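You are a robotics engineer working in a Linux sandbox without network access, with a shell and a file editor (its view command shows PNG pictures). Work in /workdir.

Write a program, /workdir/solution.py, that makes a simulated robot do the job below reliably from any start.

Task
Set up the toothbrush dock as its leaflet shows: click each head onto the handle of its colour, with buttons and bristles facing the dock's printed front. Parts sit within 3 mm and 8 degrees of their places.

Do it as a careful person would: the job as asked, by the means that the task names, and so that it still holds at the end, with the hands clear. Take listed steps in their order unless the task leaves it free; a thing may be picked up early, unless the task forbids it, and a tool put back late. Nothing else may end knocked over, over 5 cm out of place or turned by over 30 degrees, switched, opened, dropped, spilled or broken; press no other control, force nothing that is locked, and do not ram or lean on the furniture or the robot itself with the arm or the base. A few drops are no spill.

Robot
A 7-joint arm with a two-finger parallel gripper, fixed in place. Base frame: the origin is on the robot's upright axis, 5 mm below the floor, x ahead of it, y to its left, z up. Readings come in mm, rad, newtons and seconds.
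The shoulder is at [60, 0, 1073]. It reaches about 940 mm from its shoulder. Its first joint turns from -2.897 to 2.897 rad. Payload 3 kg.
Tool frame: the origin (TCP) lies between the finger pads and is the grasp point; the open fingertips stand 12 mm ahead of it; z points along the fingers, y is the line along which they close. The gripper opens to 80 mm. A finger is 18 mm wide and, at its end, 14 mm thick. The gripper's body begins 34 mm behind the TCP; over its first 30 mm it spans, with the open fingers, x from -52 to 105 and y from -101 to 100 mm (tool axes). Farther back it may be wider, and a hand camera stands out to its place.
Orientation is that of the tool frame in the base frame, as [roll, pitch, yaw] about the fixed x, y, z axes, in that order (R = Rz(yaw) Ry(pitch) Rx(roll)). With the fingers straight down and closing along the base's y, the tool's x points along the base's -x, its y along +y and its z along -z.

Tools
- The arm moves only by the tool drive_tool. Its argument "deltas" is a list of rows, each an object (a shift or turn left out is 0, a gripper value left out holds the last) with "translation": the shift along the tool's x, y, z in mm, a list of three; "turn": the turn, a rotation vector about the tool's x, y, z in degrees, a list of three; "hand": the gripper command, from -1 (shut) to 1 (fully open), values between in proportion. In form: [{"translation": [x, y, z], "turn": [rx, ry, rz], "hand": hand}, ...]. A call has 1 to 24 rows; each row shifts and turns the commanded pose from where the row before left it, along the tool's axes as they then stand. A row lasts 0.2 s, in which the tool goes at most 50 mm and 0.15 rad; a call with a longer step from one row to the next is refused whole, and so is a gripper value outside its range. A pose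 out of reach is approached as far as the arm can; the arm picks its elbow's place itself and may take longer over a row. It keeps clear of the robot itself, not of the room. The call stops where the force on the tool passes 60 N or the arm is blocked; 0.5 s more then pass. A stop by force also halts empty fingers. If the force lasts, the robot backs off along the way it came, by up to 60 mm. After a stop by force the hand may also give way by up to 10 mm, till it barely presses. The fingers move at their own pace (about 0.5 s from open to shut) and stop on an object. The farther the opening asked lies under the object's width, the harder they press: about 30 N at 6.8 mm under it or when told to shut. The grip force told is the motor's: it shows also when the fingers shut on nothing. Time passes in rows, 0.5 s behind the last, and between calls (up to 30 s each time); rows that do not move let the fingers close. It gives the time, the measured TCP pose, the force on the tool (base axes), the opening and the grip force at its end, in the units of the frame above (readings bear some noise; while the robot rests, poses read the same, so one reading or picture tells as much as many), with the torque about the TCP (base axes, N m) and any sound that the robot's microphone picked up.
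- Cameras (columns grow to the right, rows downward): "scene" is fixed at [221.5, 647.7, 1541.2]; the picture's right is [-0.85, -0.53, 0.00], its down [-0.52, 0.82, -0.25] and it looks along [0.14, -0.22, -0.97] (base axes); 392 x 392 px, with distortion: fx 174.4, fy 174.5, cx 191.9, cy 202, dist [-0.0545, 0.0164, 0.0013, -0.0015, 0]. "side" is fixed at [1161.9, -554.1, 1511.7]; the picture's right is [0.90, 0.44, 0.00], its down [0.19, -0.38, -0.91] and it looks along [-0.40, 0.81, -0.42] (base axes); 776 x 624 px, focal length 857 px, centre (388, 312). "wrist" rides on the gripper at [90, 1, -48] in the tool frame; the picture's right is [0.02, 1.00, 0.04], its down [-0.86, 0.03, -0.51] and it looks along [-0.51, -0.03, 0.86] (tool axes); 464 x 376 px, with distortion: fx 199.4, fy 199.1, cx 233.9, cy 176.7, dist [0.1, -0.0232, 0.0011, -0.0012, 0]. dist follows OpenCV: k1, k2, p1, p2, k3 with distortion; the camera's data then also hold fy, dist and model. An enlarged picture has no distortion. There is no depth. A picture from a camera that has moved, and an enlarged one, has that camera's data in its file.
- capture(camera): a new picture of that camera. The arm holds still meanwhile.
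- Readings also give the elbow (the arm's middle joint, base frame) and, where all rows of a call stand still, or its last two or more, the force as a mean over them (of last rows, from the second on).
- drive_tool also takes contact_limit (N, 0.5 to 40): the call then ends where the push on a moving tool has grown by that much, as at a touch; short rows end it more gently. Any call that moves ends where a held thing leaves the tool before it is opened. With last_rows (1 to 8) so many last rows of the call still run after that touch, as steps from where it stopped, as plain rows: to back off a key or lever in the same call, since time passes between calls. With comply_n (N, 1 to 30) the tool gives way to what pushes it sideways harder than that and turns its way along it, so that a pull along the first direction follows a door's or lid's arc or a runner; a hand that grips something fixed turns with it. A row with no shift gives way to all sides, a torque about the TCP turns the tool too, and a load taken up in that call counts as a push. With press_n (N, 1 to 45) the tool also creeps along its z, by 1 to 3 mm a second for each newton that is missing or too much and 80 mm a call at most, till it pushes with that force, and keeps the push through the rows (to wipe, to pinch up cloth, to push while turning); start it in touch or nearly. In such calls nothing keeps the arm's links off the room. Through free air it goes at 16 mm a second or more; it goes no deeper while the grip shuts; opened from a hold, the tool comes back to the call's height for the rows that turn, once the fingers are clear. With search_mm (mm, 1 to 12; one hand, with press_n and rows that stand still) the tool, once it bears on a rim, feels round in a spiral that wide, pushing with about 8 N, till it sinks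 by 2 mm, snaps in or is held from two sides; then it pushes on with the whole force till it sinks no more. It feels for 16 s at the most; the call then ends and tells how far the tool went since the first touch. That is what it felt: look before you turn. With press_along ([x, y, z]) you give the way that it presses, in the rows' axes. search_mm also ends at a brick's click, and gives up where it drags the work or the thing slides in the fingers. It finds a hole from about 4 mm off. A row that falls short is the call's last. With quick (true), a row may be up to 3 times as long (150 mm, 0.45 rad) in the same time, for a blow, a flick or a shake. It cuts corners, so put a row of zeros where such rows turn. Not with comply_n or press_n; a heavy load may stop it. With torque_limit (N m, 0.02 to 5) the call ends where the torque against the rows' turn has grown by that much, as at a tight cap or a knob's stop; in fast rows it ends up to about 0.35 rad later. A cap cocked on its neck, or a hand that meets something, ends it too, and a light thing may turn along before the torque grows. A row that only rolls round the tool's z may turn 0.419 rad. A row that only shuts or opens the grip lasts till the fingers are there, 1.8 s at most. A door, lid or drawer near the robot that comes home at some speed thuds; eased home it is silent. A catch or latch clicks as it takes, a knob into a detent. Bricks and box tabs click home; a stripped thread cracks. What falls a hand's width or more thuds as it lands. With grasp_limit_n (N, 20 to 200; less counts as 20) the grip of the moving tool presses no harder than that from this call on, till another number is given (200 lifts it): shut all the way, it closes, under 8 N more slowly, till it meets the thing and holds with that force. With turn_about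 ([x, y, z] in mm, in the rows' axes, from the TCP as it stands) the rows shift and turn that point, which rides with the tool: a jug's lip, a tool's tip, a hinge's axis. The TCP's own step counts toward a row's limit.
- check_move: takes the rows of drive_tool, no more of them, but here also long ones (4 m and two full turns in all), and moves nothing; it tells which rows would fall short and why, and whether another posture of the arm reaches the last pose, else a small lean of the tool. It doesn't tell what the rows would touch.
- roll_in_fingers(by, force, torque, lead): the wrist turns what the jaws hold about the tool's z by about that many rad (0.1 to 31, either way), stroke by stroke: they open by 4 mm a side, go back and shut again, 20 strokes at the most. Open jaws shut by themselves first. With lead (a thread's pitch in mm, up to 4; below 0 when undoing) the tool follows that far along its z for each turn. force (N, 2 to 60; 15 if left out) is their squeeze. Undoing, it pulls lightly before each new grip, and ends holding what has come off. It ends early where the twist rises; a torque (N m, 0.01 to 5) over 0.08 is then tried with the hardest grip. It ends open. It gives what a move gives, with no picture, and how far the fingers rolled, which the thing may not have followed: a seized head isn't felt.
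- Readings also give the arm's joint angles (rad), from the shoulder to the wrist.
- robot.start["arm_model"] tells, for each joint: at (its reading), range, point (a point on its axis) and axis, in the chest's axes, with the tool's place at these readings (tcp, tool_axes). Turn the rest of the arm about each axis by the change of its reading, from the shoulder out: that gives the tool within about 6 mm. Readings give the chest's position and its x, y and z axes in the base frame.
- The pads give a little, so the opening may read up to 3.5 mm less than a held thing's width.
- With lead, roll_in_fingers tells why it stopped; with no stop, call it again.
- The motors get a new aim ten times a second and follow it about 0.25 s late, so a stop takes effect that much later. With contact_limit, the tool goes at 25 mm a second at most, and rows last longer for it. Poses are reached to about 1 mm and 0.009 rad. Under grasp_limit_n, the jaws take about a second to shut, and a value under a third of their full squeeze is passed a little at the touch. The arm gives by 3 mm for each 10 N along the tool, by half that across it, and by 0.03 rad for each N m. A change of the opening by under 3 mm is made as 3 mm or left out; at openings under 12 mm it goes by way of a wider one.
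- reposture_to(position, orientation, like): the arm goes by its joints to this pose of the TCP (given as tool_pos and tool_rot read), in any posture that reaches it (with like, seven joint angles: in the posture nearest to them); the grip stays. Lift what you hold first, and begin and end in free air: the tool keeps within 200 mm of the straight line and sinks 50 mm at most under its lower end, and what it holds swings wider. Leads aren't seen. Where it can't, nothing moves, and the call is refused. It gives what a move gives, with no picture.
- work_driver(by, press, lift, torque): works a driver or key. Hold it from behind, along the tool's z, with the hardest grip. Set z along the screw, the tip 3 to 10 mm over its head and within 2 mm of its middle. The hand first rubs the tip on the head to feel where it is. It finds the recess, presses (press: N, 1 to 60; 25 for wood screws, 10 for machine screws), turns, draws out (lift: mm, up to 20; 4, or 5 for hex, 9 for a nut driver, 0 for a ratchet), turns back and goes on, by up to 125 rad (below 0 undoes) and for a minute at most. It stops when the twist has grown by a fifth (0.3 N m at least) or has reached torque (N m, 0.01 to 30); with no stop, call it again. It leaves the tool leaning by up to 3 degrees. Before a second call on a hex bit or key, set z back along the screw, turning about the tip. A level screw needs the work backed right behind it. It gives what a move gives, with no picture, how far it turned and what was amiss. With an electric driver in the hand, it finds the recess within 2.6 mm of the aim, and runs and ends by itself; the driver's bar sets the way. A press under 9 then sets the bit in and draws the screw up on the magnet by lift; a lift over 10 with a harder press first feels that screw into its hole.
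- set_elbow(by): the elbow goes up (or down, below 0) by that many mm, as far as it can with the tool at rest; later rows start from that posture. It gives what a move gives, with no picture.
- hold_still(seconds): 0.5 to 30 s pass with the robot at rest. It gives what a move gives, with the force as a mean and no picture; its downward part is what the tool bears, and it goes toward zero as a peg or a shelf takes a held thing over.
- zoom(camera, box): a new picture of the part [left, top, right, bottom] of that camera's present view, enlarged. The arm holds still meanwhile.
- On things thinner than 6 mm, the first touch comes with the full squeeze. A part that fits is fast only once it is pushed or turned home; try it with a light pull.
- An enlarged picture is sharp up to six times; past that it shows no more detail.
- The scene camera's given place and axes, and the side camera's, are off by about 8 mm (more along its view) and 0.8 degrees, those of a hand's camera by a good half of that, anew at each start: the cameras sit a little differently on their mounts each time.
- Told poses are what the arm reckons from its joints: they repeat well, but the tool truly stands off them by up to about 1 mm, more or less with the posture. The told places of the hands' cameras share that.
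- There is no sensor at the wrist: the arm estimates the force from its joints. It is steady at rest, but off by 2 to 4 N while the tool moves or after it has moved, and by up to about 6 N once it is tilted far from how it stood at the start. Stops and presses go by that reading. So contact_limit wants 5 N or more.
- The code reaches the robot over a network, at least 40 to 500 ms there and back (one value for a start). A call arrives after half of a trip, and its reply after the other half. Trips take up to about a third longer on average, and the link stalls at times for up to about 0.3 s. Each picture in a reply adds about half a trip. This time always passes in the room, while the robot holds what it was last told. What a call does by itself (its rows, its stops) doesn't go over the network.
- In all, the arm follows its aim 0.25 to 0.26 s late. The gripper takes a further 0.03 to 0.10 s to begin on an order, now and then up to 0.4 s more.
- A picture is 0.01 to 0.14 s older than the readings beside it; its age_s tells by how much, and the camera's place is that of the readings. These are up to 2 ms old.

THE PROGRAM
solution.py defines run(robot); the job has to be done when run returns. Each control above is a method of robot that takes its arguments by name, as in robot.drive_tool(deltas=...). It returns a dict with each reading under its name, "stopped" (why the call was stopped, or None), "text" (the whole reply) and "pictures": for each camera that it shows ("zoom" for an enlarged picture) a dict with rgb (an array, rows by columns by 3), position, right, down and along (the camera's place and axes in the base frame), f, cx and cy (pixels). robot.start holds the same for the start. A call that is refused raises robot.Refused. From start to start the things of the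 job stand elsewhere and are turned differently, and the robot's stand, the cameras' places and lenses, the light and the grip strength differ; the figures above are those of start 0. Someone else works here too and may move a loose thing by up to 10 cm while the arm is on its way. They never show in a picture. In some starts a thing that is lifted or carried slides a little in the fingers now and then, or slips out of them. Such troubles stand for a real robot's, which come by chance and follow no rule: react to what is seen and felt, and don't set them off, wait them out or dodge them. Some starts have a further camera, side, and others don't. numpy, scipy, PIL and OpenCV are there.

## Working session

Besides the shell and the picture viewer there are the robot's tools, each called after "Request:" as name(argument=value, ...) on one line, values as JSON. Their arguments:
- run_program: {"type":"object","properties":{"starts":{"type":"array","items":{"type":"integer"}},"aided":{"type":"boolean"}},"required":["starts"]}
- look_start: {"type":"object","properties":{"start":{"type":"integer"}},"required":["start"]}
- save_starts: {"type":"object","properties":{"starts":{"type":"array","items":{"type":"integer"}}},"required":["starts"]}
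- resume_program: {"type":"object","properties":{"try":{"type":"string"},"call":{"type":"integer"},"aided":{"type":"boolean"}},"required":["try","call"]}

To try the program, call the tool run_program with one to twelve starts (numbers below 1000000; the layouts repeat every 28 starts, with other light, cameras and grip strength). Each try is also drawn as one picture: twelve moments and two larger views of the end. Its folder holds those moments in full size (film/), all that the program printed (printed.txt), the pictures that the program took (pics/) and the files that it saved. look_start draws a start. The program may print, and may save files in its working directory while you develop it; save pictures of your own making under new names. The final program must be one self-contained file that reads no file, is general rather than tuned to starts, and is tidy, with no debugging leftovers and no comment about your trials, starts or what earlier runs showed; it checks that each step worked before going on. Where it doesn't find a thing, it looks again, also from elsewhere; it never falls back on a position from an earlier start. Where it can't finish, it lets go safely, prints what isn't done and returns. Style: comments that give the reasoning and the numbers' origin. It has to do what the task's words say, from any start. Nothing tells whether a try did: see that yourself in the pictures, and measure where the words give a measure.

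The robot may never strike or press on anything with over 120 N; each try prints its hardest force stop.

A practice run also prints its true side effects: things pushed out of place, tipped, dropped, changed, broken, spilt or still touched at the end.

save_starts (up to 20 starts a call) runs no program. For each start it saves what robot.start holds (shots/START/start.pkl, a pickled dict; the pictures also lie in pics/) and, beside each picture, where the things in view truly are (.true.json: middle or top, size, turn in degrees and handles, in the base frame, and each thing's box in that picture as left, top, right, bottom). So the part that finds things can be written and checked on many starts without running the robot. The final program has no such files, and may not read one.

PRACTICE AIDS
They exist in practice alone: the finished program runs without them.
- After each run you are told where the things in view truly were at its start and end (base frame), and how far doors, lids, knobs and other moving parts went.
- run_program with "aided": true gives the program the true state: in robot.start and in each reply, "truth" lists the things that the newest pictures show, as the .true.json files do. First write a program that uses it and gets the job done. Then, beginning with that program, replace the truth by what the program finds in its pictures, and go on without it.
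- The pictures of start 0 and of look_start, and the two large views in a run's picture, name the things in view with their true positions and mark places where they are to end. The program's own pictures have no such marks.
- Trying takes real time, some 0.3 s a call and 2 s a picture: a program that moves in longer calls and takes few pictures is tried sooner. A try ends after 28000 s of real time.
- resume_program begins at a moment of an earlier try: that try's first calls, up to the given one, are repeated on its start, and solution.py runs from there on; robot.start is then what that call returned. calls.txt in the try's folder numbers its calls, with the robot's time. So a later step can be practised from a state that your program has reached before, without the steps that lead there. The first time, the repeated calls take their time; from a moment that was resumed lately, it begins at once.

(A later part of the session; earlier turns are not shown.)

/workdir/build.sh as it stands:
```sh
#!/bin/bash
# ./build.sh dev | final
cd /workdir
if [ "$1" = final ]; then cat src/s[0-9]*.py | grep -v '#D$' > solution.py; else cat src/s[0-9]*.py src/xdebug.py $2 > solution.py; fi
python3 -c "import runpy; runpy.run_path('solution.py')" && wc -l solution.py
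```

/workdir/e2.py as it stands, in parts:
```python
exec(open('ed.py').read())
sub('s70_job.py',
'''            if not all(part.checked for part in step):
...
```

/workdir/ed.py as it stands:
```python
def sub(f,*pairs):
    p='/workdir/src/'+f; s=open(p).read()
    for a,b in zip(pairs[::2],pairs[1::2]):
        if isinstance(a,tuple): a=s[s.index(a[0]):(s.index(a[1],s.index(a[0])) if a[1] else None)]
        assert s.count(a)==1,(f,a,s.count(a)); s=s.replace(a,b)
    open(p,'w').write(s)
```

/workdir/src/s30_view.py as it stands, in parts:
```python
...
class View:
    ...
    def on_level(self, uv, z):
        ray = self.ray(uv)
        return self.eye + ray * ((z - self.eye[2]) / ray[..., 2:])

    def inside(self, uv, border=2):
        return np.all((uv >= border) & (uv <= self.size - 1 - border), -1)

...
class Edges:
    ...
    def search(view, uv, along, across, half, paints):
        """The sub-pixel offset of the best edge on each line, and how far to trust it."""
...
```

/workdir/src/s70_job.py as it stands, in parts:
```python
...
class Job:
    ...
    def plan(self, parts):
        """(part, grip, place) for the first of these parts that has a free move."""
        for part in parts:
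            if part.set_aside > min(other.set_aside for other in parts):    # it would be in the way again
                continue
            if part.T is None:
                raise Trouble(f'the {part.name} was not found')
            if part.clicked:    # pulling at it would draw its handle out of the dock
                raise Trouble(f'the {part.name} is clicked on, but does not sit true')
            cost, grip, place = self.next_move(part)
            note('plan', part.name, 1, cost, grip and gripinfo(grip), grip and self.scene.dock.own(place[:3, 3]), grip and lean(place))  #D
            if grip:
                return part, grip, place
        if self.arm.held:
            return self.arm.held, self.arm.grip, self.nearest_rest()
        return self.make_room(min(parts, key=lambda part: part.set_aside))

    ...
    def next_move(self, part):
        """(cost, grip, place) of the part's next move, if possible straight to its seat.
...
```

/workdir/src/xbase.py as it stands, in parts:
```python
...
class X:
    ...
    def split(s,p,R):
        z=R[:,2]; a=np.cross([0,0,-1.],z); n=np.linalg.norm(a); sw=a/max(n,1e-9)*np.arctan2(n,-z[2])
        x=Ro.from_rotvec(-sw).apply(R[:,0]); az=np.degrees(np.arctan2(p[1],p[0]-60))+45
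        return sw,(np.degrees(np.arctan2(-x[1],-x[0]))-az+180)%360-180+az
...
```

```bash
cd /workdir && awk '$1>=370 && $1<=497' runs/039_start126/log.txt | grep -v "   push" | cut -c1-170
```

```text
374 plan pink handle 1 3.90 [-150.0 10.0 0.0 0.0 105.2] [10.0 10.0 20.0] 0.02
378 MOVED toothbrush tray 3.61 [462.0 409.0 830.0] [460.0 406.0 830.0] -70.00 0 tcp [471.9 521.6 977.3]
379  see [1.0 0.3 -0.4 0.0 0.0 -1.7] 0.91 err 0.6 2.1 -0.2 yaw -0 tilt 0/0
382  see [0.5 0.4 0.3 0.0 0.0 -1.9] 0.81 err 0.5 1.5 0.1 yaw -2 tilt 0/0
385  shut 22.60 25.85 34.10
389  held [1.5 0.1 -0.1 0.1 -0.7 -0.0] 0.95 err -0.5 1.1 -0.0 yaw -2 tilt 1/0 22.60 34.40
390  base [0.3 -0.0 -0.1 -0.0 0.0 -0.0] 0.87
392  held [1.4 0.5 0.1 0.2 -0.7 -0.2] 0.89 err -0.8 1.0 -0.1 yaw -2 tilt 0/1 22.60 34.20
393  base [0.0 0.3 -0.1 -0.0 0.0 -0.0] 0.82
416 confirm 0.86
416 inspect teal handle 2 0.93 0.63 2.24 err 0.3 -0.2 0.3 yaw 1 tilt 0/0
416 inspect pink handle 2 0.84 0.64 4.92 err 1.0 -0.4 0.4 yaw 2 tilt 0/0
416 plan pink handle 1 3.37 [15.0 -20.0 0.0 0.0 103.3] [10.0 10.0 20.0] 0.02
421  see [-0.1 -0.5 -0.1 -0.0 -0.0 -1.8] 0.83 err 0.5 -0.6 0.4 yaw 0 tilt 0/0
424  see [0.1 0.0 -0.5 -0.0 -0.0 -0.9] 0.86 err 0.6 -0.7 -0.1 yaw -1 tilt 0/0
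427  shut 23.10 26.44 33.70
430  held [-0.9 -3.4 0.0 -2.1 0.4 -0.1] 0.87 err -0.0 -0.4 0.2 yaw 2 tilt 2/2 22.90 33.90
431  base [0.0 -0.4 -0.1 -0.0 0.0 -0.0] 0.84
433  held [-0.4 -3.7 0.1 -2.1 0.3 -0.1] 0.84 err -0.8 -0.5 0.6 yaw 2 tilt 0/0 22.90 33.20
434  base [0.2 -0.6 -0.1 -0.0 0.0 -0.0] 0.76
455 confirm 0.88
455 inspect teal handle 2 0.93 0.63 2.62 err 0.0 -0.4 0.2 yaw 0 tilt 0/0
455 inspect pink handle 2 0.80 0.63 4.58 err 0.2 0.5 0.3 yaw -2 tilt 0/0
455 plan pink handle 1 3.39 [15.0 -20.0 0.0 0.0 103.3] [10.0 10.0 20.0] 0.02
459  review toothpaste tube 0.69 54.01
460  see [-0.1 -0.3 0.0 0.0 0.0 0.6] 0.82 err -0.1 0.4 0.3 yaw -1 tilt 0/0
463  see [0.0 0.1 -0.2 0.0 0.0 0.0] 0.86 err 0.0 0.4 0.1 yaw -1 tilt 0/0
466  shut 23.40 26.44 33.50
469  held [-0.9 -2.2 0.0 -1.3 0.5 -0.1] 0.69 err 0.3 -0.3 -2.7 yaw 4 tilt 1/2 22.60 34.00
470  base [0.0 -0.2 -0.1 -0.0 0.0 -0.0] 0.83
472  held [-0.6 -2.3 0.0 -1.3 0.3 -0.1] 0.71 err -0.5 -0.5 -3.0 yaw 4 tilt 0/1 22.60 33.40
473  base [0.1 -0.4 -0.1 -0.0 0.0 -0.0] 0.81
496 confirm 0.87
496 inspect teal handle 2 0.93 0.65 2.28 err 0.2 -0.4 0.3 yaw 1 tilt 0/0
496 inspect pink handle 2 0.86 0.69 5.61 err 0.3 -0.4 0.4 yaw -1 tilt 0/0
496 plan teal head 1 2.83 [-180.0 0.0 0.0 -2.8 57.0] [-45.0 10.0 142.0] 0.02
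```

```bash
cd /workdir && cat > t11.py <<'EOF'
import glob,re,collections,numpy as np
R=[]
for d in sorted(glob.glob('runs/0[23]*')):
    try: L=open(d+'/log.txt').read().split('\n')
    except: continue
    cur=None
    for l in L:
        m=re.match(r'(\d+) plan (\w+ handle) 1 [\d.]+ \[([-\d.]+) ([-\d.]+) [-\d.]+ [-\d.]+ ([\d.]+)\]',l)
        if ' plan ' in l or 'TROUBLE' in l:
            if cur and len(cur['held'])>=2 and cur['see']: R.append(cur)
            cur=dict(d=d,n=m[1],yaw=float(m[3]),tilt=float(m[4]),z=float(m[5]),see=[],held=[]) if m and float(m[5])>95 else None
        if cur:
            m=re.search(r' (see|held) .*err .* yaw (-?\d+) tilt',l)
            if m: cur[m[1]].append(int(m[2]))
print(len(R))
G=collections.defaultdict(list)
for r in R: G[round(r['yaw'])%180].append((r['see'][-1],r['held'][0],r['held'][-1],int(r['tilt'])))
for k in sorted(G):
    v=np.array(G[k]); print(k,len(v),'see %.1f±%.1f held %.1f±%.1f  d %.1f±%.1f'%(v[:,0].mean(),v[:,0].std(),v[:,2].mean(),v[:,2].std(),(v[:,1]-v[:,0]).mean(),(v[:,1]-v[:,0]).std()),[ (int(b-a),int(t)) for a,b,c,t in v if abs(b-a)>2])
EOF
python3 t11.py
```

```text
87
0 11 see -16.5±26.9 held -16.2±27.8  d 0.5±2.8 [(-3, -20), (9, 10)]
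15 10 see -0.6±0.8 held 1.8±1.7  d 2.2±1.9 [(4, -20), (3, -20), (4, -20), (3, -20), (3, -20), (5, -20)]
30 16 see -1.0±2.8 held -2.2±3.4  d -1.2±1.9 [(-4, -20), (-5, 10), (-4, 10), (-4, 10)]
45 4 see 1.0±1.2 held 0.5±1.5  d -0.5±0.5 []
60 5 see -2.4±0.5 held -1.8±0.4  d 0.4±0.8 []
75 6 see 0.2±0.9 held 0.7±1.8  d 0.5±1.3 [(3, 0)]
90 2 see 2.0±0.0 held 2.5±0.5  d 0.0±0.0 []
135 8 see 13.9±32.6 held 14.5±32.7  d 0.6±0.9 []
150 20 see 1.1±4.3 held 1.2±4.3  d 0.2±0.6 []
165 5 see 1.4±0.5 held 1.0±0.6  d -0.4±0.5 []
```

```bash
cd /workdir && cat >> t11.py <<'EOF'
for r in sorted(R,key=lambda r:(r['yaw']%180,r['tilt'])):
    if round(r['yaw'])%180 in (15,30,150,165): print(r['d'][5:],r['n'],r['yaw'],r['tilt'],r['z'],r['see'],r['held'])
EOF
python3 t11.py | tail -52
```

```text
165 5 see 1.4±0.5 held 1.0±0.6  d -0.4±0.5 []
028_start94 329 15.0 -20.0 116.0 [0, -1] [3, 3]
029_start34 389 15.0 -20.0 102.5 [-1, 0] [0, 0]
030_start57 615 15.0 -20.0 108.8 [-2, -1] [-1, -1]
035_start42 335 15.0 -20.0 103.4 [0, 0] [3, 3]
037_start70 204 15.0 -20.0 103.3 [-1, -1] [3, 3]
039_start126 337 15.0 -20.0 103.3 [0, 0] [3, 3]
039_start126 416 15.0 -20.0 103.3 [0, -1] [2, 2]
039_start126 455 15.0 -20.0 103.3 [-1, -1] [4, 4]
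031_start84 336 15.0 10.0 107.8 [-2, -2] [-2, -1]
032_start59 368 -165.0 20.0 108.9 [1, 1] [1, 2]
028_start97 414 30.0 -20.0 118.3 [-1, -1] [-5, -4]
038_start43 621 30.0 -20.0 108.7 [0, 0] [1, 0]
038_start97 475 30.0 -20.0 118.5 [-1, -1] [-2, -2]
039_start43 401 30.0 -20.0 108.7 [0, 0] [0, 0]
029_start34 347 -150.0 10.0 104.5 [2, -2] [-7, -7]
031_start87 374 -150.0 10.0 108.5 [1, 0] [0, 0]
031_start91 431 -150.0 10.0 99.3 [-4, -7] [-6, -6]
031_start95 319 -150.0 10.0 99.7 [10, 6] [5, 4]
032_start89 367 -150.0 10.0 116.7 [1, -5] [-9, -8]
033_start113 303 30.0 10.0 108.7 [-2, -2] [-6, -7]
035_start42 372 -150.0 10.0 105.3 [-1, -3] [-4, -3]
037_start70 245 -150.0 10.0 105.3 [0, -1] [-2, -2]
038_start45 469 30.0 10.0 116.6 [-1, -1] [-1, -1]
038_start72 220 -150.0 10.0 108.6 [1, 0] [-1, -1]
039_start100 336 -150.0 10.0 108.4 [9, 3] [3, 3]
039_start126 374 -150.0 10.0 105.2 [0, -2] [-2, -2]
028_start97 373 -30.0 -20.0 118.3 [9, 9] [8, 8]
031_start84 373 -30.0 -20.0 107.8 [3, 4] [4, 4]
033_start113 382 150.0 -20.0 108.7 [2, 2] [3, 2]
033_start125 357 -30.0 -20.0 118.6 [-3, -3] [-3, -3]
038_start97 433 -30.0 -20.0 118.5 [6, 6] [6, 6]
033_start116 360 150.0 0.0 116.2 [2, 2] [1, 1]
025_start32 1989 150.0 10.0 116.2 [-16, -15] [-15, -15]
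028_start29 341 150.0 10.0 108.6 [1, 2] [2, 2]
031_start87 337 150.0 10.0 108.5 [1, 2] [2, 2]
031_start88 398 150.0 10.0 116.2 [1, 1] [2, 2]
031_start93 464 150.0 10.0 115.2 [2, 1] [2, 2]
032_start88 402 150.0 10.0 116.1 [1, 1] [2, 1]
033_start113 340 150.0 10.0 108.7 [2, 2] [2, 2]
033_start116 398 150.0 10.0 116.2 [1, 1] [1, 1]
033_start120 393 150.0 10.0 100.8 [1, 1] [2, 2]
033_start91 338 150.0 10.0 99.3 [0, 1] [2, 2]
033_start93 342 150.0 10.0 115.0 [2, 1] [1, 1]
035_start14 363 150.0 10.0 105.1 [2, 2] [2, 2]
035_start14 400 150.0 10.0 105.1 [2, 1] [2, 2]
032_start59 331 150.0 20.0 108.9 [1, 1] [1, 1]
028_start92 397 -15.0 -20.0 101.0 [3, 1] [1, 1]
030_start34 806 -15.0 -20.0 102.6 [2, 1] [0, 0]
033_start93 305 165.0 10.0 115.0 [2, 2] [1, 1]
029_start34 310 165.0 20.0 102.5 [0, 1] [1, 1]
030_start34 722 165.0 20.0 102.6 [1, 2] [2, 2]
```

```bash
cd /workdir && cat src/s10_core.py src/s20_shape.py src/s25_models.py
```

```text
"""Sets up the toothbrush dock in the order of its leaflet.

    2. the two yellow spare heads onto their pegs, bristles to the front
    3. the clear cover over them
    4. toothpaste, floss and cup into their holders
    5. each handle into the socket of its colour, buttons to the front
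    6. each coloured head clicked onto its handle, bristles to the front

All measuring is done with the hand camera, by fitting models of the parts to the edges in its
pictures. The dock serves to calibrate that camera, and sidesteps of it give a relief of whatever
else stands on the counter. The seats have under a millimetre of play, so each part is measured
again in the fingers, in one picture with its seat, and is then lowered by feel. Every step of the
leaflet is inspected before the next begins. A part that has been moved, or has slipped out of the
fingers, is looked for, stood up if it lies, and placed anew.

Lengths are in mm, forces in N and angles in degrees, unless a comment says rad.
"""

import contextlib
import copy
import dataclasses
import functools
import itertools

import cv2
import numpy as np
from scipy.spatial import cKDTree
from scipy.spatial.transform import Rotation

UP = np.array([0.0, 0.0, 1.0])
NOTHING = np.zeros((0, 3))    # an empty cloud of points


# ----------------------------------------------------------------------------
# Poses: 4 x 4 matrices, in mm
# ----------------------------------------------------------------------------

def pose(place=(0, 0, 0), axes=None):
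    T = np.eye(4)
    T[:3, 3] = place
    if axes is not None:
        T[:3, :3] = axes
    return T


def turn(axis, degrees):
    return pose(axes=Rotation.from_euler(axis, degrees, degrees=True).as_matrix())


def standing(place, yaw):
    return pose(place) @ turn('z', yaw)


def twist(six):
    """The pose given by a shift and a rotation vector."""
    return pose(six[:3], Rotation.from_rotvec(six[3:6]).as_matrix())


def untwist(T):
    return np.r_[T[:3, 3], Rotation.from_matrix(T[:3, :3]).as_rotvec()]


def inverse(T):
    return pose(-T[:3, :3].T @ T[:3, 3], T[:3, :3].T)


def carry(T, points):
    return np.asarray(points, float) @ T[:3, :3].T + T[:3, 3]


def shifted(T, shift):
    return pose(shift) @ T


def heading(vector):
    return np.degrees(np.arctan2(vector[1], vector[0]))


def wrap(degrees, period=360.0):
    return (degrees + period / 2) % period - period / 2


def lean(T):
    """Degrees between a pose's z and the upright."""
    return np.degrees(np.arccos(np.clip(T[2, 2], -1, 1)))


def norm(vectors):
    return np.linalg.norm(vectors, axis=-1)


def unit(vectors):
    return vectors / np.maximum(norm(vectors), 1e-9)[..., None]


# ----------------------------------------------------------------------------
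# Shapes: skins stretched over rings of points
# ----------------------------------------------------------------------------

def oval(rx, ry, z, count=32):
    angle = np.arange(count) * 2 * np.pi / count
    return np.c_[rx * np.cos(angle), ry * np.sin(angle), np.full(count, float(z))]


def oblong(hx, hy, z, corner=0.0):
    """A rectangle by its half sizes, with corners of the given radius."""
    steps = (0, 30, 60, 90) if corner else (0,)
    return np.array([[sx * (hx - corner) + corner * np.cos(np.radians(90 * k + a)),
                      sy * (hy - corner) + corner * np.sin(np.radians(90 * k + a)), z]
                     for k, (sx, sy) in enumerate(((1, 1), (-1, 1), (-1, -1), (1, -1)))
                     for a in steps])


def lathe(profile, at=(0, 0, 0), count=32):
    """Rings of a round thing from (radius, height) pairs: up the outside, then inward."""
    return np.array([oval(r, r, z, count) for r, z in profile]) + at


def block(profile, at=(0, 0, 0)):
    return np.array([oblong(*level) for level in profile]) + at


def spread_over(quad, spacing=3.0):
    a, b, c, d = quad
    across, along = (int(max(norm(u), norm(v)) / spacing) + 2 for u, v in ((b - a, c - d), (d - a, c - b)))
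    return np.linspace(np.linspace(a, b, across), np.linspace(d, c, across), along).reshape(-1, 3)


def thinned(points, cell):
    return points[np.unique(np.round(points / cell), axis=0, return_index=True)[1]]


class Shape:
    """Skins, each (paint, rings), kept as faces that hide things and as points on edges.

    A paint, one for the skin or one for each ring, tells what an edge has to look like: a plastic's
    colour ends there, or something 'light' does, or 'any' change will do, or it is 'unused'."""

    def __init__(self, *skins, spacing=1.5, creases=False, front=()):
        self.front = np.reshape(front, (-1, 3))    # points on the white mark that tells the front
        quads, marks = [], []
        for paint, rings in skins:
            ahead = np.roll(rings, -1, axis=1)
            normal = unit(np.cross(ahead[1:] - rings[:-1], rings[1:] - ahead[:-1]))
            quads.append(np.stack([rings[:-1], ahead[:-1], ahead[1:], rings[1:]], 2).reshape(-1, 4, 3))
            # Past an open end there is no face; the end itself is a border of the paint.
            nothing = np.zeros_like(normal[:1])
            below, above = np.r_[nothing, normal], np.r_[normal, nothing]
            outward = below + above
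            outward[0], outward[-1] = rings[0] - rings[1], rings[-1] - rings[-2]
            beside = np.roll(normal, 1, axis=1)
            paints = np.repeat(np.full(len(rings), paint, object), rings.shape[1])
            for edges in ((rings, ahead, below, above, outward),
                          (rings[:-1], rings[1:], beside, normal, beside + normal)):
                a, b, one, other, out = (e.reshape(-1, 3) for e in edges)
                count = np.ceil(norm(b - a) / spacing - 0.05).astype(int)
                k = np.repeat(np.arange(len(a)), count)
                share = (np.arange(len(k)) - (np.cumsum(count) - count)[k] + 0.5) / count[k]
                marks.append((a[k] + share[:, None] * (b - a)[k], unit(b - a)[k], one[k], other[k],
                              unit(out)[k], paints[k]))
        self.quads = np.concatenate(quads)
        self.points, self.along, self.one, self.other, self.outward, self.paint = (
            np.concatenate(column) for column in zip(*marks))
        self.crease = (np.sum(self.one * self.other, 1) < 0.5) & creases
        self.low, self.high = self.points.min(0), self.points.max(0)
        cloud = np.concatenate([self.points, *map(spread_over, self.quads)])
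        outer_first = np.argsort(-np.max(abs(cloud[:, :2]) / self.high[:2], 1), kind='stable')
        self.cloud = thinned(cloud[outer_first], 3)

    def outline(self, eye):
        """Indices of the edge points that show as a contour from eye (own frame)."""
        sight = eye - self.points
        one, other = np.sum(sight * self.one, 1) > 0, np.sum(sight * self.other, 1) > 0
        return np.flatnonzero((one != other) | (one & self.crease))


class Body:
    """A shape at a pose and a scale."""

    def __init__(self, shape, T=None, scale=1.0):
        self.shape, self.T, self.scale = shape, T, scale

    def at(self, points):
        return carry(self.T, np.asarray(points, float) * self.scale)

    def own(self, points):
        return carry(inverse(self.T), points) / self.scale

    def moved(self, T, growth=0.0):
        twin = copy.copy(self)
        twin.T, twin.scale = T, self.scale * (1 + growth)
        return twin

    def on_origin(self, T):
        """The body turned as T is, resting on the level z = 0 with its middle over the origin."""
        turned = self.moved(T)
        return self.moved(shifted(T, -np.r_[turned.middle()[:2], turned.cloud()[:, 2].min()]))

    def upending(self):
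        """The half turn, in its own frame, that swaps its foot and its top."""
        return pose(UP * self.shape.high[2] * self.scale) @ turn('y', 180)

    def cloud(self):
        return self.at(self.shape.cloud)

    def middle(self):
        return self.at((self.shape.low + self.shape.high) / 2)

    def corners(self):
        return self.at(list(itertools.product(*zip(self.shape.low, self.shape.high))))


# ----------------------------------------------------------------------------
# The product, measured from enlarged pictures for a dock 310 mm long. The whole
# set shares one scale, which is measured anew in each run. Every frame has its
# origin under the thing's middle, z up, and the front toward -y.
# ----------------------------------------------------------------------------

PLATE = 20.0       # the dock's top
TRAY_FLOOR = 4.0   # the tray's floor over the counter


def collar(x, y, inner, outer, top, foot=PLATE):
    return lathe([(outer, foot), (outer, top - 0.6), (outer - 0.6, top), (inner + 0.6, top),
                  (inner, top - 0.6), (inner, foot)], (x, y, 0), 48)


def facing_front(profile, height):
    """Rings of a round thing whose axis points to the front at this height."""
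    return carry(pose((0, 0, height)) @ turn('x', 90), lathe(profile, count=24))


DOCK = Shape(
    ('unused', block([(155, 55, 0), (155, 55, PLATE), (0, 0, PLATE)])),
    ('light', collar(-112, 0, 25.5, 29.5, 28)),
    ('teal', collar(-45, 10, 14.7, 19, 42)),
    ('pink', collar(10, 10, 14.7, 19, 42)),
    ('light', collar(128, -22, 13.7, 17, 34)),
    ('light', block([(23.8, 12.8, PLATE), (23.8, 12.8, 29.2), (23, 12, 30), (20.6, 9.6, 30),
                     (19.8, 8.8, 29.2), (19.8, 8.8, PLATE)], (62, -33, 0))),
    ('light', block([(24.9, 12.9, PLATE), (24.9, 12.9, 26.5), (23.9, 11.9, 28), (0, 0, 28)], (76, 24, 0))),
    *[('any', lathe([(2.35, 28), (2.35, 44), (1.2, 46), (0, 46)], (x, 24, 0), 16)) for x in (64, 88)],
    spacing=3)


def floor_at(points):
    """The height on which a thing stands at these places of the dock's frame."""
    return np.where(np.all(abs(points[..., :2]) < DOCK.high[:2], -1), PLATE, TRAY_FLOOR)


# The tray's rings hold the handles and the tube upright.
RINGS = np.array([(-106, 50, TRAY_FLOOR), (-44, 50, TRAY_FLOOR), (114, -48, TRAY_FLOOR)])
TRAY = Shape(
    ('any', block([(140, 90, 0, 12), (140, 90, 6.5, 12), (137.5, 87.5, 6.5, 9.5),
                   (137.5, 87.5, TRAY_FLOOR, 9.5), (0.1, 0.1, TRAY_FLOOR, 0.1)])),
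    *[('any', collar(x, y, 14.7, 18, 16, z)) for x, y, z in RINGS],
    *[('any', lathe([(2.4, TRAY_FLOOR), (2.4, 20), (0, 20)], (x, -52, 0), 8)) for x in (-112, -70, -28, 14)],
    spacing=3)


def head_shape(paint):
    return Shape(
        (paint, lathe([(0, 0), (6.9, 0), (7, 24), (3.6, 42), (3.2, 55)])),
        (paint, facing_front([(0, -3.5), (5.3, -3.5), (6.5, -2), (6.5, 2.7), (0, 2.7)], 60)),
        ('any', facing_front([(5.4, 2.7), (5.4, 9.3), (0, 9.3)], 60)),
        spacing=1, front=[(x, y, 60 + z) for x, z in ((-4.5, 0), (-3, 3.5), (0, 4.5), (3, 3.5), (4.5, 0))
                          for y in (-5.5, -8)])


def handle_shape(paint):
    return Shape(
        (paint, lathe([(0, 0), (12.5, 0), (14, 2), (14, 95), (12.5, 108), (9, 121), (8, 122), (0, 122)])),
        ('any', lathe([(2.5, 122), (2.5, 141.5), (1.2, 144), (0, 144)], count=16)),
        ('any', carry(pose((0, 0, 68)) @ turn('x', 90), block([(5, 22, 13), (5, 22, 14.6), (0, 0, 14.6)]))),
        front=[(x, -14.6, z) for x in (-3, 0, 3) for z in (52, 60, 68)])


# The cup's glossy wall mirrors what is round it, so only its rim is sure to look blue.
CUP = Shape((['blue', 'any', 'blue', 'light', 'unused', 'unused'],
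             lathe([(0, 0), (23.8, 0), (28.2, 72), (26.2, 72), (22, 4), (0, 4)], count=48)))
FLOSS = Shape(('orange', block([(0.1, 0.1, 0, 0.1), (16, 5, 0, 0.5), (18.2, 7.2, 0.8, 2.2), (19, 8, 3, 3),
                                (19, 8, 41, 3), (18.2, 7.2, 43.2, 2.2), (16, 5, 44, 0.5), (0.1, 0.1, 44, 0.1)])),
              front=list(itertools.product(range(-13, 14, 2), (-8, 8), (26, 30.5))))
TUBE = Shape(('any', np.array([oval(0, 0, 0), oval(13, 13, 0), oval(13.2, 13, 20), oval(13.8, 12, 38.4)])),
             ('green', np.array([oval(13.8, 12, 38.4), oval(16.9, 7.3, 72), oval(19.4, 2.3, 105.3)])),
             ('any', np.array([oval(19.4, 2.3, 105.3), oval(20, 1, 112), oval(0, 0, 112)])))
COVER = Shape(('clear', block([(26.4, 14.4, 79.5), (26.4, 14.4, 0), (27.9, 15.9, 0), (27.9, 15.9, 81.5),
                               (0, 0, 81.5)])), creases=True)

# A finger with its pad's face at y = 0, in the tool's axes; a little oversize, since it
# serves to mask what the finger hides.
FINGER = Shape(('unused', np.array([oblong(hx, (y1 - y0) / 2, z) + (0, (y0 + y1) / 2, 0) for hx, y0, y1, z in (
    (12, 7, 27, -34), (12, 7, 27, -22), (12, 15, 27, -21.9), (10.5, 8, 17, -7.1), (10, -0.8, 16, -7),
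    (10, -0.8, 16, 13), (0, 8, 8, 13))])), spacing=20)
```

```bash
cd /workdir && cat src/s30_view.py src/s35_find.py
```

```text
# ----------------------------------------------------------------------------
# Pictures, and fitting shapes to their edges
# ----------------------------------------------------------------------------

# Hue, hue tolerance (degrees) and least saturation of each plastic. The tolerances
# leave room for a colour cast yet keep neighbouring hues and pale stone apart.
HUES = {'yellow': (47, 14, 0.55), 'orange': (24, 14, 0.58), 'pink': (346, 23, 0.27),
        'teal': (178, 25, 0.38), 'blue': (218, 16, 0.38), 'green': (115, 28, 0.28)}


def tint(rgb, paint):
    """How deeply each pixel (values 0 to 255) has this plastic's hue; 1 at its least saturation."""
    hsv = cv2.cvtColor(np.float32(rgb), cv2.COLOR_RGB2HSV)
    hue, tolerance, saturation = HUES[paint]
    return (np.clip((tolerance - abs(wrap(hsv[..., 0] - hue))) / 6 + 0.5, 0, 1)
            * np.clip((hsv[..., 2] - 22) / 16, 0, 1) * hsv[..., 1] / saturation)


def pale(rgb):
    return rgb.min(-1) > 0.68 * rgb.max(-1)


def sample(image, uv):
    """Pixel values at an array (rows, columns, 2) of places."""
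    uv = np.float32(uv)
    return np.concatenate([cv2.remap(image, uv[k:k + 30000], None, cv2.INTER_LINEAR,
                                     borderMode=cv2.BORDER_REPLICATE)
                           for k in range(0, len(uv), 30000)])  # remap's limit on rows


class View:
    """An enlarged (hence undistorted) picture with its camera."""

    def __init__(self, picture, mount=np.eye(4), fingers=()):
        self.rgb = cv2.GaussianBlur(np.float32(picture['rgb']), (0, 0), 0.8)
        self.size = np.array(self.rgb.shape[1::-1])
        self.white = np.percentile(self.rgb.max(2), 97)
        self.f = picture['f']
        self.centre = np.array([picture['cx'], picture['cy']]) - 0.5  # told from the pixels' corner
        self.matrix = np.array([[self.f, 0, self.centre[0]], [0, self.f, self.centre[1]], [0, 0, 1]])
        self.told = pose(picture['position'],
                         np.c_[picture['right'], picture['down'], picture['along']])
        self.T = self.told @ mount
        self.fingers = list(fingers)
        self.masks = {}
        self.benefit = 0.0    # the worth of an edge that lacks the colour it should have

    @property
    def eye(self):
        return self.T[:3, 3]

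    def project(self, points, T=None):
        local = carry(inverse(self.T if T is None else T), points)
        depth = np.maximum(local[..., 2], 1.0)
        return local[..., :2] / depth[..., None] * self.f + self.centre, depth

    def ray(self, uv):
        flat = (np.asarray(uv, float) - self.centre) / self.f
        return unit(np.concatenate([flat, np.ones_like(flat[..., :1])], -1) @ self.T[:3, :3].T)

    def on_level(self, uv, z):
        ray = self.ray(uv)
        return self.eye + ray * ((z - self.eye[2]) / ray[..., 2:])

    def inside(self, uv, border=2):
        return np.all((uv >= border) & (uv <= self.size - 1 - border), -1)

    def mask(self, paint):
        if paint not in self.masks:
            self.masks[paint] = np.clip(4 * tint(self.rgb, paint) - 3.5, 0, 1)
        return self.masks[paint]

    def shows(self, points, bodies, slack=1.0):
        """Which points are in the picture and not over `slack` mm behind a body or finger."""
        uv, depth = self.project(points)
        seen = self.inside(uv) & (depth > 1)
        for body in [*bodies, *self.fingers]:
            box = self.project(body.corners())[0]
            near = np.flatnonzero(seen & np.all((uv >= box.min(0) - 1) & (uv <= box.max(0) + 1), 1))
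            if not len(near):
                continue
            quad, far = self.project(body.at(body.shape.quads))
            one, other = quad[:, 2] - quad[:, 0], quad[:, 3] - quad[:, 1]
            facing = (one[:, 0] * other[:, 1] < one[:, 1] * other[:, 0]) & (far.min(1) > 1)
            quad, far = quad[facing], far[facing]
            low, high, (u, v) = quad.min(1), quad.max(1), uv[near].T[..., None]
            i, j = np.nonzero((u >= low[:, 0]) & (u <= high[:, 0]) & (v >= low[:, 1]) & (v <= high[:, 1]))
            for triangle in ([0, 1, 2], [0, 2, 3]):
                spokes = quad[j][:, triangle] - uv[near[i], None]
                a, b = np.roll(spokes, -1, 1), np.roll(spokes, -2, 1)
                share = a[..., 1] * b[..., 0] - a[..., 0] * b[..., 1]
                hit = share.sum(1) / np.maximum((share / far[j][:, triangle]).sum(1), 1e-12)
                covers = np.all(share >= 0, 1) & (share.sum(1) > 1e-6) & (hit < depth[near[i]] - slack)
                seen[near[i[covers]]] = False
        return seen


class Edges:
    """A body's contour points in a view, each with the picture's edge found across it."""

    def __init__(self, view, body, others, reach):
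        shape = body.shape
        k = shape.outline(body.own(view.eye))
        k = k[shape.paint[k] != 'unused']
        k = k[view.shows(body.at(shape.points[k]), [body, *others])]
        uv, depth = view.project(body.at(shape.points[k]))
        along = view.project(body.at(shape.points[k] + 0.1 * shape.along[k]))[0] - uv
        out = view.project(body.at(shape.points[k] + 0.1 * shape.outward[k]))[0] - uv
        # An edge that points at the camera crowds its points: weigh them by the length shown.
        shown = np.minimum(norm(along) * depth / view.f / 0.1, 1)
        along = unit(along)
        across = along[:, ::-1] * [1, -1]
        across *= np.where(np.sum(across * out, 1) < 0, -1, 1)[:, None]
        offset, trust = np.zeros((2, len(k)))
        if len(k):
            half = int(np.clip(reach * view.f / np.median(depth), 2, 70))
            offset, trust = self.search(view, uv, along, across, half, shape.paint[k])
        self.view, self.index, self.across, self.shown = view, k, across, shown
        self.found = uv + offset[:, None] * across
        self.weight = trust * shown * view.inside(self.found)
        self.mm = depth / view.f

    @staticmethod
    def search(view, uv, along, across, half, paints):
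        """The sub-pixel offset of the best edge on each line, and how far to trust it."""
        steps = np.arange(-half - 4, half + 5)
        line = uv[:, None] + steps[None, :, None] * across[:, None]
        stretch, grain = (4.5, 3.5) if 'clear' in paints else (1.5, 6)    # faint edges, but long and straight
        lines = [sample(view.rgb, line + side * along[:, None]) for side in np.arange(-stretch, stretch + 1, 1.5)]
        rgb = np.mean(lines, 0)
        change = np.gradient(rgb, axis=1)
        slope = norm(change)
        gate = np.ones_like(slope)
        for paint in set(paints):
            rows = paints == paint
            if paint in HUES:    # the colour has to end there, though glancing light pales it first
                share = tint(rgb[rows], paint)
                inner = np.maximum(np.roll(share, 2, 1), np.roll(share, 4, 1))
                outer = np.minimum(np.roll(share, -2, 1), np.roll(share, -4, 1))
                gate[rows] = np.clip(2.5 * (1 - outer / (inner + 1e-6)), 0, 1) * np.clip(4 * inner - 2, 0, 1)
            elif paint == 'light':    # white on the dark plate
                gate[rows] = change[rows].sum(2) < 0
            elif paint == 'clear':    # the edge has to run the contour's way, within about 25 degrees
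                gate = np.clip(3 - 5 * norm(sum(lines[:3]) - sum(lines[-3:])) / 18 / (slope + 1e-6), 0, 1)
        peak = (slope >= np.roll(slope, 1, 1)) & (slope > np.roll(slope, -1, 1)) & (abs(steps) <= half)
        strength = np.maximum(gate, view.benefit) * peak * slope / (slope + grain)    # grain makes slopes of 1 to 2
        best = np.argmax(strength * (1 - 0.4 * (steps / half) ** 2), 1).clip(1, len(steps) - 2)
        rows = np.arange(len(uv))
        a, b, c = (slope[rows, best + d] for d in (-1, 0, 1))
        fine = np.clip(0.5 * (c - a) / np.maximum(2 * b - a - c, 1e-6), -0.5, 0.5)
        return steps[best] + fine, np.clip(2 * strength[rows, best] - 0.3, 0, 1)

    def misses(self, body, camera=None):
        """By how many mm each contour point misses its edge."""
        uv = self.view.project(body.at(body.shape.points[self.index]), camera)[0]
        return np.sum((uv - self.found) * self.across, 1) * self.mm


def solve(misses, weight, x, spread, tolerance, rounds=4):
    """Robust least squares; each x is expected to lie within its spread of zero."""
    for _ in range(rounds):
        miss = misses(x)
        slope = np.array([(misses(x + step) - miss) / 1e-3 for step in np.diag(spread) * 1e-3]).T
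        # Neighbouring points share their errors, so about ten of them count as one.
        w = weight / (1 + (miss / tolerance) ** 2) ** 2 / tolerance ** 2 / 10
        normal = slope.T @ (w[:, None] * slope) + np.eye(len(x))
        x = x - spread * np.linalg.solve(normal, slope.T @ (w * miss) + x / spread)
    return x


def fit(body, views, others, spread, reaches=(4, 2, 1, 0.7), frame=None):
    """The body moved onto the edges of the views.

    spread: how far it may be off in shift (3, mm), turn (3, rad) and relative scale,
    along the axes of `frame` (by default level axes through its foot)."""
    frame = pose(body.T[:3, 3]) if frame is None else frame
    spread = np.array(spread, float)
    free = np.flatnonzero(spread)

    def trial(x):
        full = np.zeros(7)
        full[free] = x
        return body.moved(frame @ twist(full) @ inverse(frame) @ body.T, full[6])

    def misses(x):
        moved = trial(x)
        return np.concatenate([e.misses(moved) for e in edges])

    x = np.zeros(len(free))
    for reach in reaches if views else ():
        edges = [Edges(view, trial(x), others, reach) for view in views]
        x = solve(misses, np.concatenate([e.weight for e in edges]), x, spread[free], 0.7 * reach)
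    return trial(x)


def tally(body, views, others, within, counted=None):
    """How many of a body's contour points have an edge of the right kind close by, and how many show."""
    met = total = 0.0
    for view in views:
        edges = Edges(view, body, others, 1.5 * within)
        shown = edges.shown if counted is None else edges.shown * counted[edges.index]
        close = abs(edges.misses(body)) < np.maximum(within, 1.2 * edges.mm)
        met += np.sum(np.minimum(2 * edges.weight, shown) * close)
        total += np.sum(shown)
    return met, total


def agreement(body, views, others, within=0.8):
    met, total = tally(body, views, others, within)
    return met / (total + 8)    # a handful of points proves nothing


# ----------------------------------------------------------------------------
# Finding things in pictures
# ----------------------------------------------------------------------------

SEEN = 0.55    # least agreement of a thing that is there; chance edges give up to about 0.5
SURE = 0.75    # with this much, there is no need to look for a better match


def blobs(view, paint, least=12):
    """Middles and areas of the patches of one colour, largest first."""
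    mask = cv2.morphologyEx(view.mask(paint), cv2.MORPH_CLOSE, np.ones((7, 7)))    # a lit rim is too pale to count
    _, _, stats, middles = cv2.connectedComponentsWithStats(np.uint8(mask > 0.5))
    areas = stats[:, cv2.CC_STAT_AREA]
    return [(middles[k], areas[k]) for k in 1 + np.argsort(-areas[1:])[:12] if areas[k] >= least]


def find_dock(view, scale=1.0):
    """(agreement, dock) from one view, by the pair of coloured sockets.

    One view cannot tell size from distance, so the dock's scale has to be given."""
    best = (0.0, None)
    for (pink, a), (teal, b) in itertools.product(blobs(view, 'pink'), blobs(view, 'teal')):
        rays = view.ray([pink, teal])
        gap = norm(pink - teal) / np.sqrt(max(a, b))    # 55 mm apart, about 35 mm across
        if not (0.3 < a / b < 3.3 and 0.6 < gap < 3 and rays[:, 2].max() < -0.1):
            continue
        if 55 / norm(rays[0] - rays[1]) > 900:    # out of reach, or one of the leaflet's small pictures of it
            continue
        rays /= -rays[:, 2:]
        for span, swing in itertools.product((55, 50, 60), (0, -7, 7)):    # a patch's middle is only a rough guide
            if best[0] > SURE:
                return best
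            middle = view.eye + rays.mean(0) * span * scale / norm(rays[0] - rays[1])
            T = standing(middle, heading(rays[0] - rays[1]) + swing) @ pose(np.multiply((17.5, -10, -34), scale))
            dock = fit(Body(DOCK, T, scale), [view], [], (20, 20, 30, 0, 0, 0.1, 0), (8, 5, 3, 2))
            best = max(best, (agreement(dock, [view], []), dock), key=lambda found: found[0])
    return best


def calibrate(views, dock):
    """The hand camera's true seat, and the dock, such that all views agree on the dock.

    The told seat is some 5 mm and half a degree off, far more than the seats' play."""
    def trial(x):
        return twist(x[:6]), Body(DOCK, dock.T @ twist(x[6:12]), dock.scale * (1 + x[12]))

    def misses(x):
        mount, body = trial(x)
        return np.concatenate([e.misses(body, e.view.told @ mount) for e in edges])

    edges = []
    for view in views:    # each view finds its edges by a fit of its own
        alone = fit(dock, [view], [], (10, 10, 10, 0.02, 0.02, 0.05, 0), (9, 7, 5, 3, 2, 1))
        if agreement(alone, [view], []) < 0.6:
            alone = fit(find_dock(view, dock.scale)[1] or alone, [view], [], (5, 5, 5, 0.02, 0.02, 0.02, 0))
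        if agreement(alone, [view], []) > 0.6:
            edges.append(Edges(view, alone, [], 0.8))
    if len(edges) < 4:
        raise Trouble('the dock shows in too few views to calibrate the hand camera')
    x = np.zeros(13)
    spread = np.array([5, 5, 6, 0.01, 0.01, 0.01, 20, 20, 20, 0.001, 0.001, 0.1, 0.1])
    for tolerance in (10, 3, 1):
        x = solve(misses, np.concatenate([e.weight for e in edges]), x, spread, tolerance)
    return trial(x)
```

```bash
cd /workdir && ./build.sh final && grep -nE "note\(|DEBUG|#D|truth|pickle|open\(" solution.py; awk 'length>120' solution.py | wc -l; python3 -m pyflakes solution.py 2>&1 | head; python3 - <<'EOF'
import ast,re,collections
s=open('/workdir/solution.py').read(); t=ast.parse(s)
names=[n.name for n in ast.walk(t) if isinstance(n,(ast.FunctionDef,ast.ClassDef))]
print([n for n in names if len(re.findall(r'\b'+n+r'\b',s))<2])
for f in ast.walk(t):
    if isinstance(f,ast.FunctionDef):
        st={n.id for n in ast.walk(f) if isinstance(n,ast.Name) and isinstance(n.ctx,ast.Store)}|{a.arg for a in f.args.args}
        ld={n.id for n in ast.walk(f) if isinstance(n,ast.Name) and isinstance(n.ctx,ast.Load)}
        if st-ld-{'_','self'}: print(f.name,st-ld)
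EOF
grep -nE "\b(trial|start|run)s?\b" solution.py | grep -E '#|"""' | head -20; cp solution.py final_v2.py
```

```text
2090 solution.py
0
python3.13: No module named pyflakes
['on_level']
relief {'layer'}
plan {'cost'}
215:# set shares one scale, which is measured anew in each run. Every frame has its
439:            elif paint == 'clear':    # the edge has to run the contour's way, within about 25 degrees
665:    """(score, part) of the best fit that begins at one of the likeliest trials."""
1003:        other without moving the hand. Later the first one then runs into its end."""
```

```bash
cd /workdir && cat > /tmp/e.py <<'EOF'
exec(open('ed.py').read())
sub('s30_view.py',("    def on_level(self","    def inside(self"),"")
sub('s70_job.py',"            cost, grip, place = self.next_move(part)\n","            _, grip, place = self.next_move(part)\n","part.name, 1, cost, grip and","part.name, 1, _, grip and")
EOF
python3 /tmp/e.py && ./build.sh final && diff solution.py final_v2.py; cp solution.py final_v2.py; tail -c 300 solution.py
```

```text
2086 solution.py
356a357,360
>     def on_level(self, uv, z):
>         ray = self.ray(uv)
>         return self.eye + ray * ((z - self.eye[2]) / ray[..., 2:])
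> 
1759c1763
<             _, grip, place = self.next_move(part)
---
>             cost, grip, place = self.next_move(part)
.name} was not heard to click.')


def run(robot):
    job = Job(robot)
    for action in (job.do, job.let_go):
        try:
            action()
        except Exception as trouble:    # whatever it is, a held part still has to be set down
            print(f'Stopped: {trouble}.')
    job.report()
```

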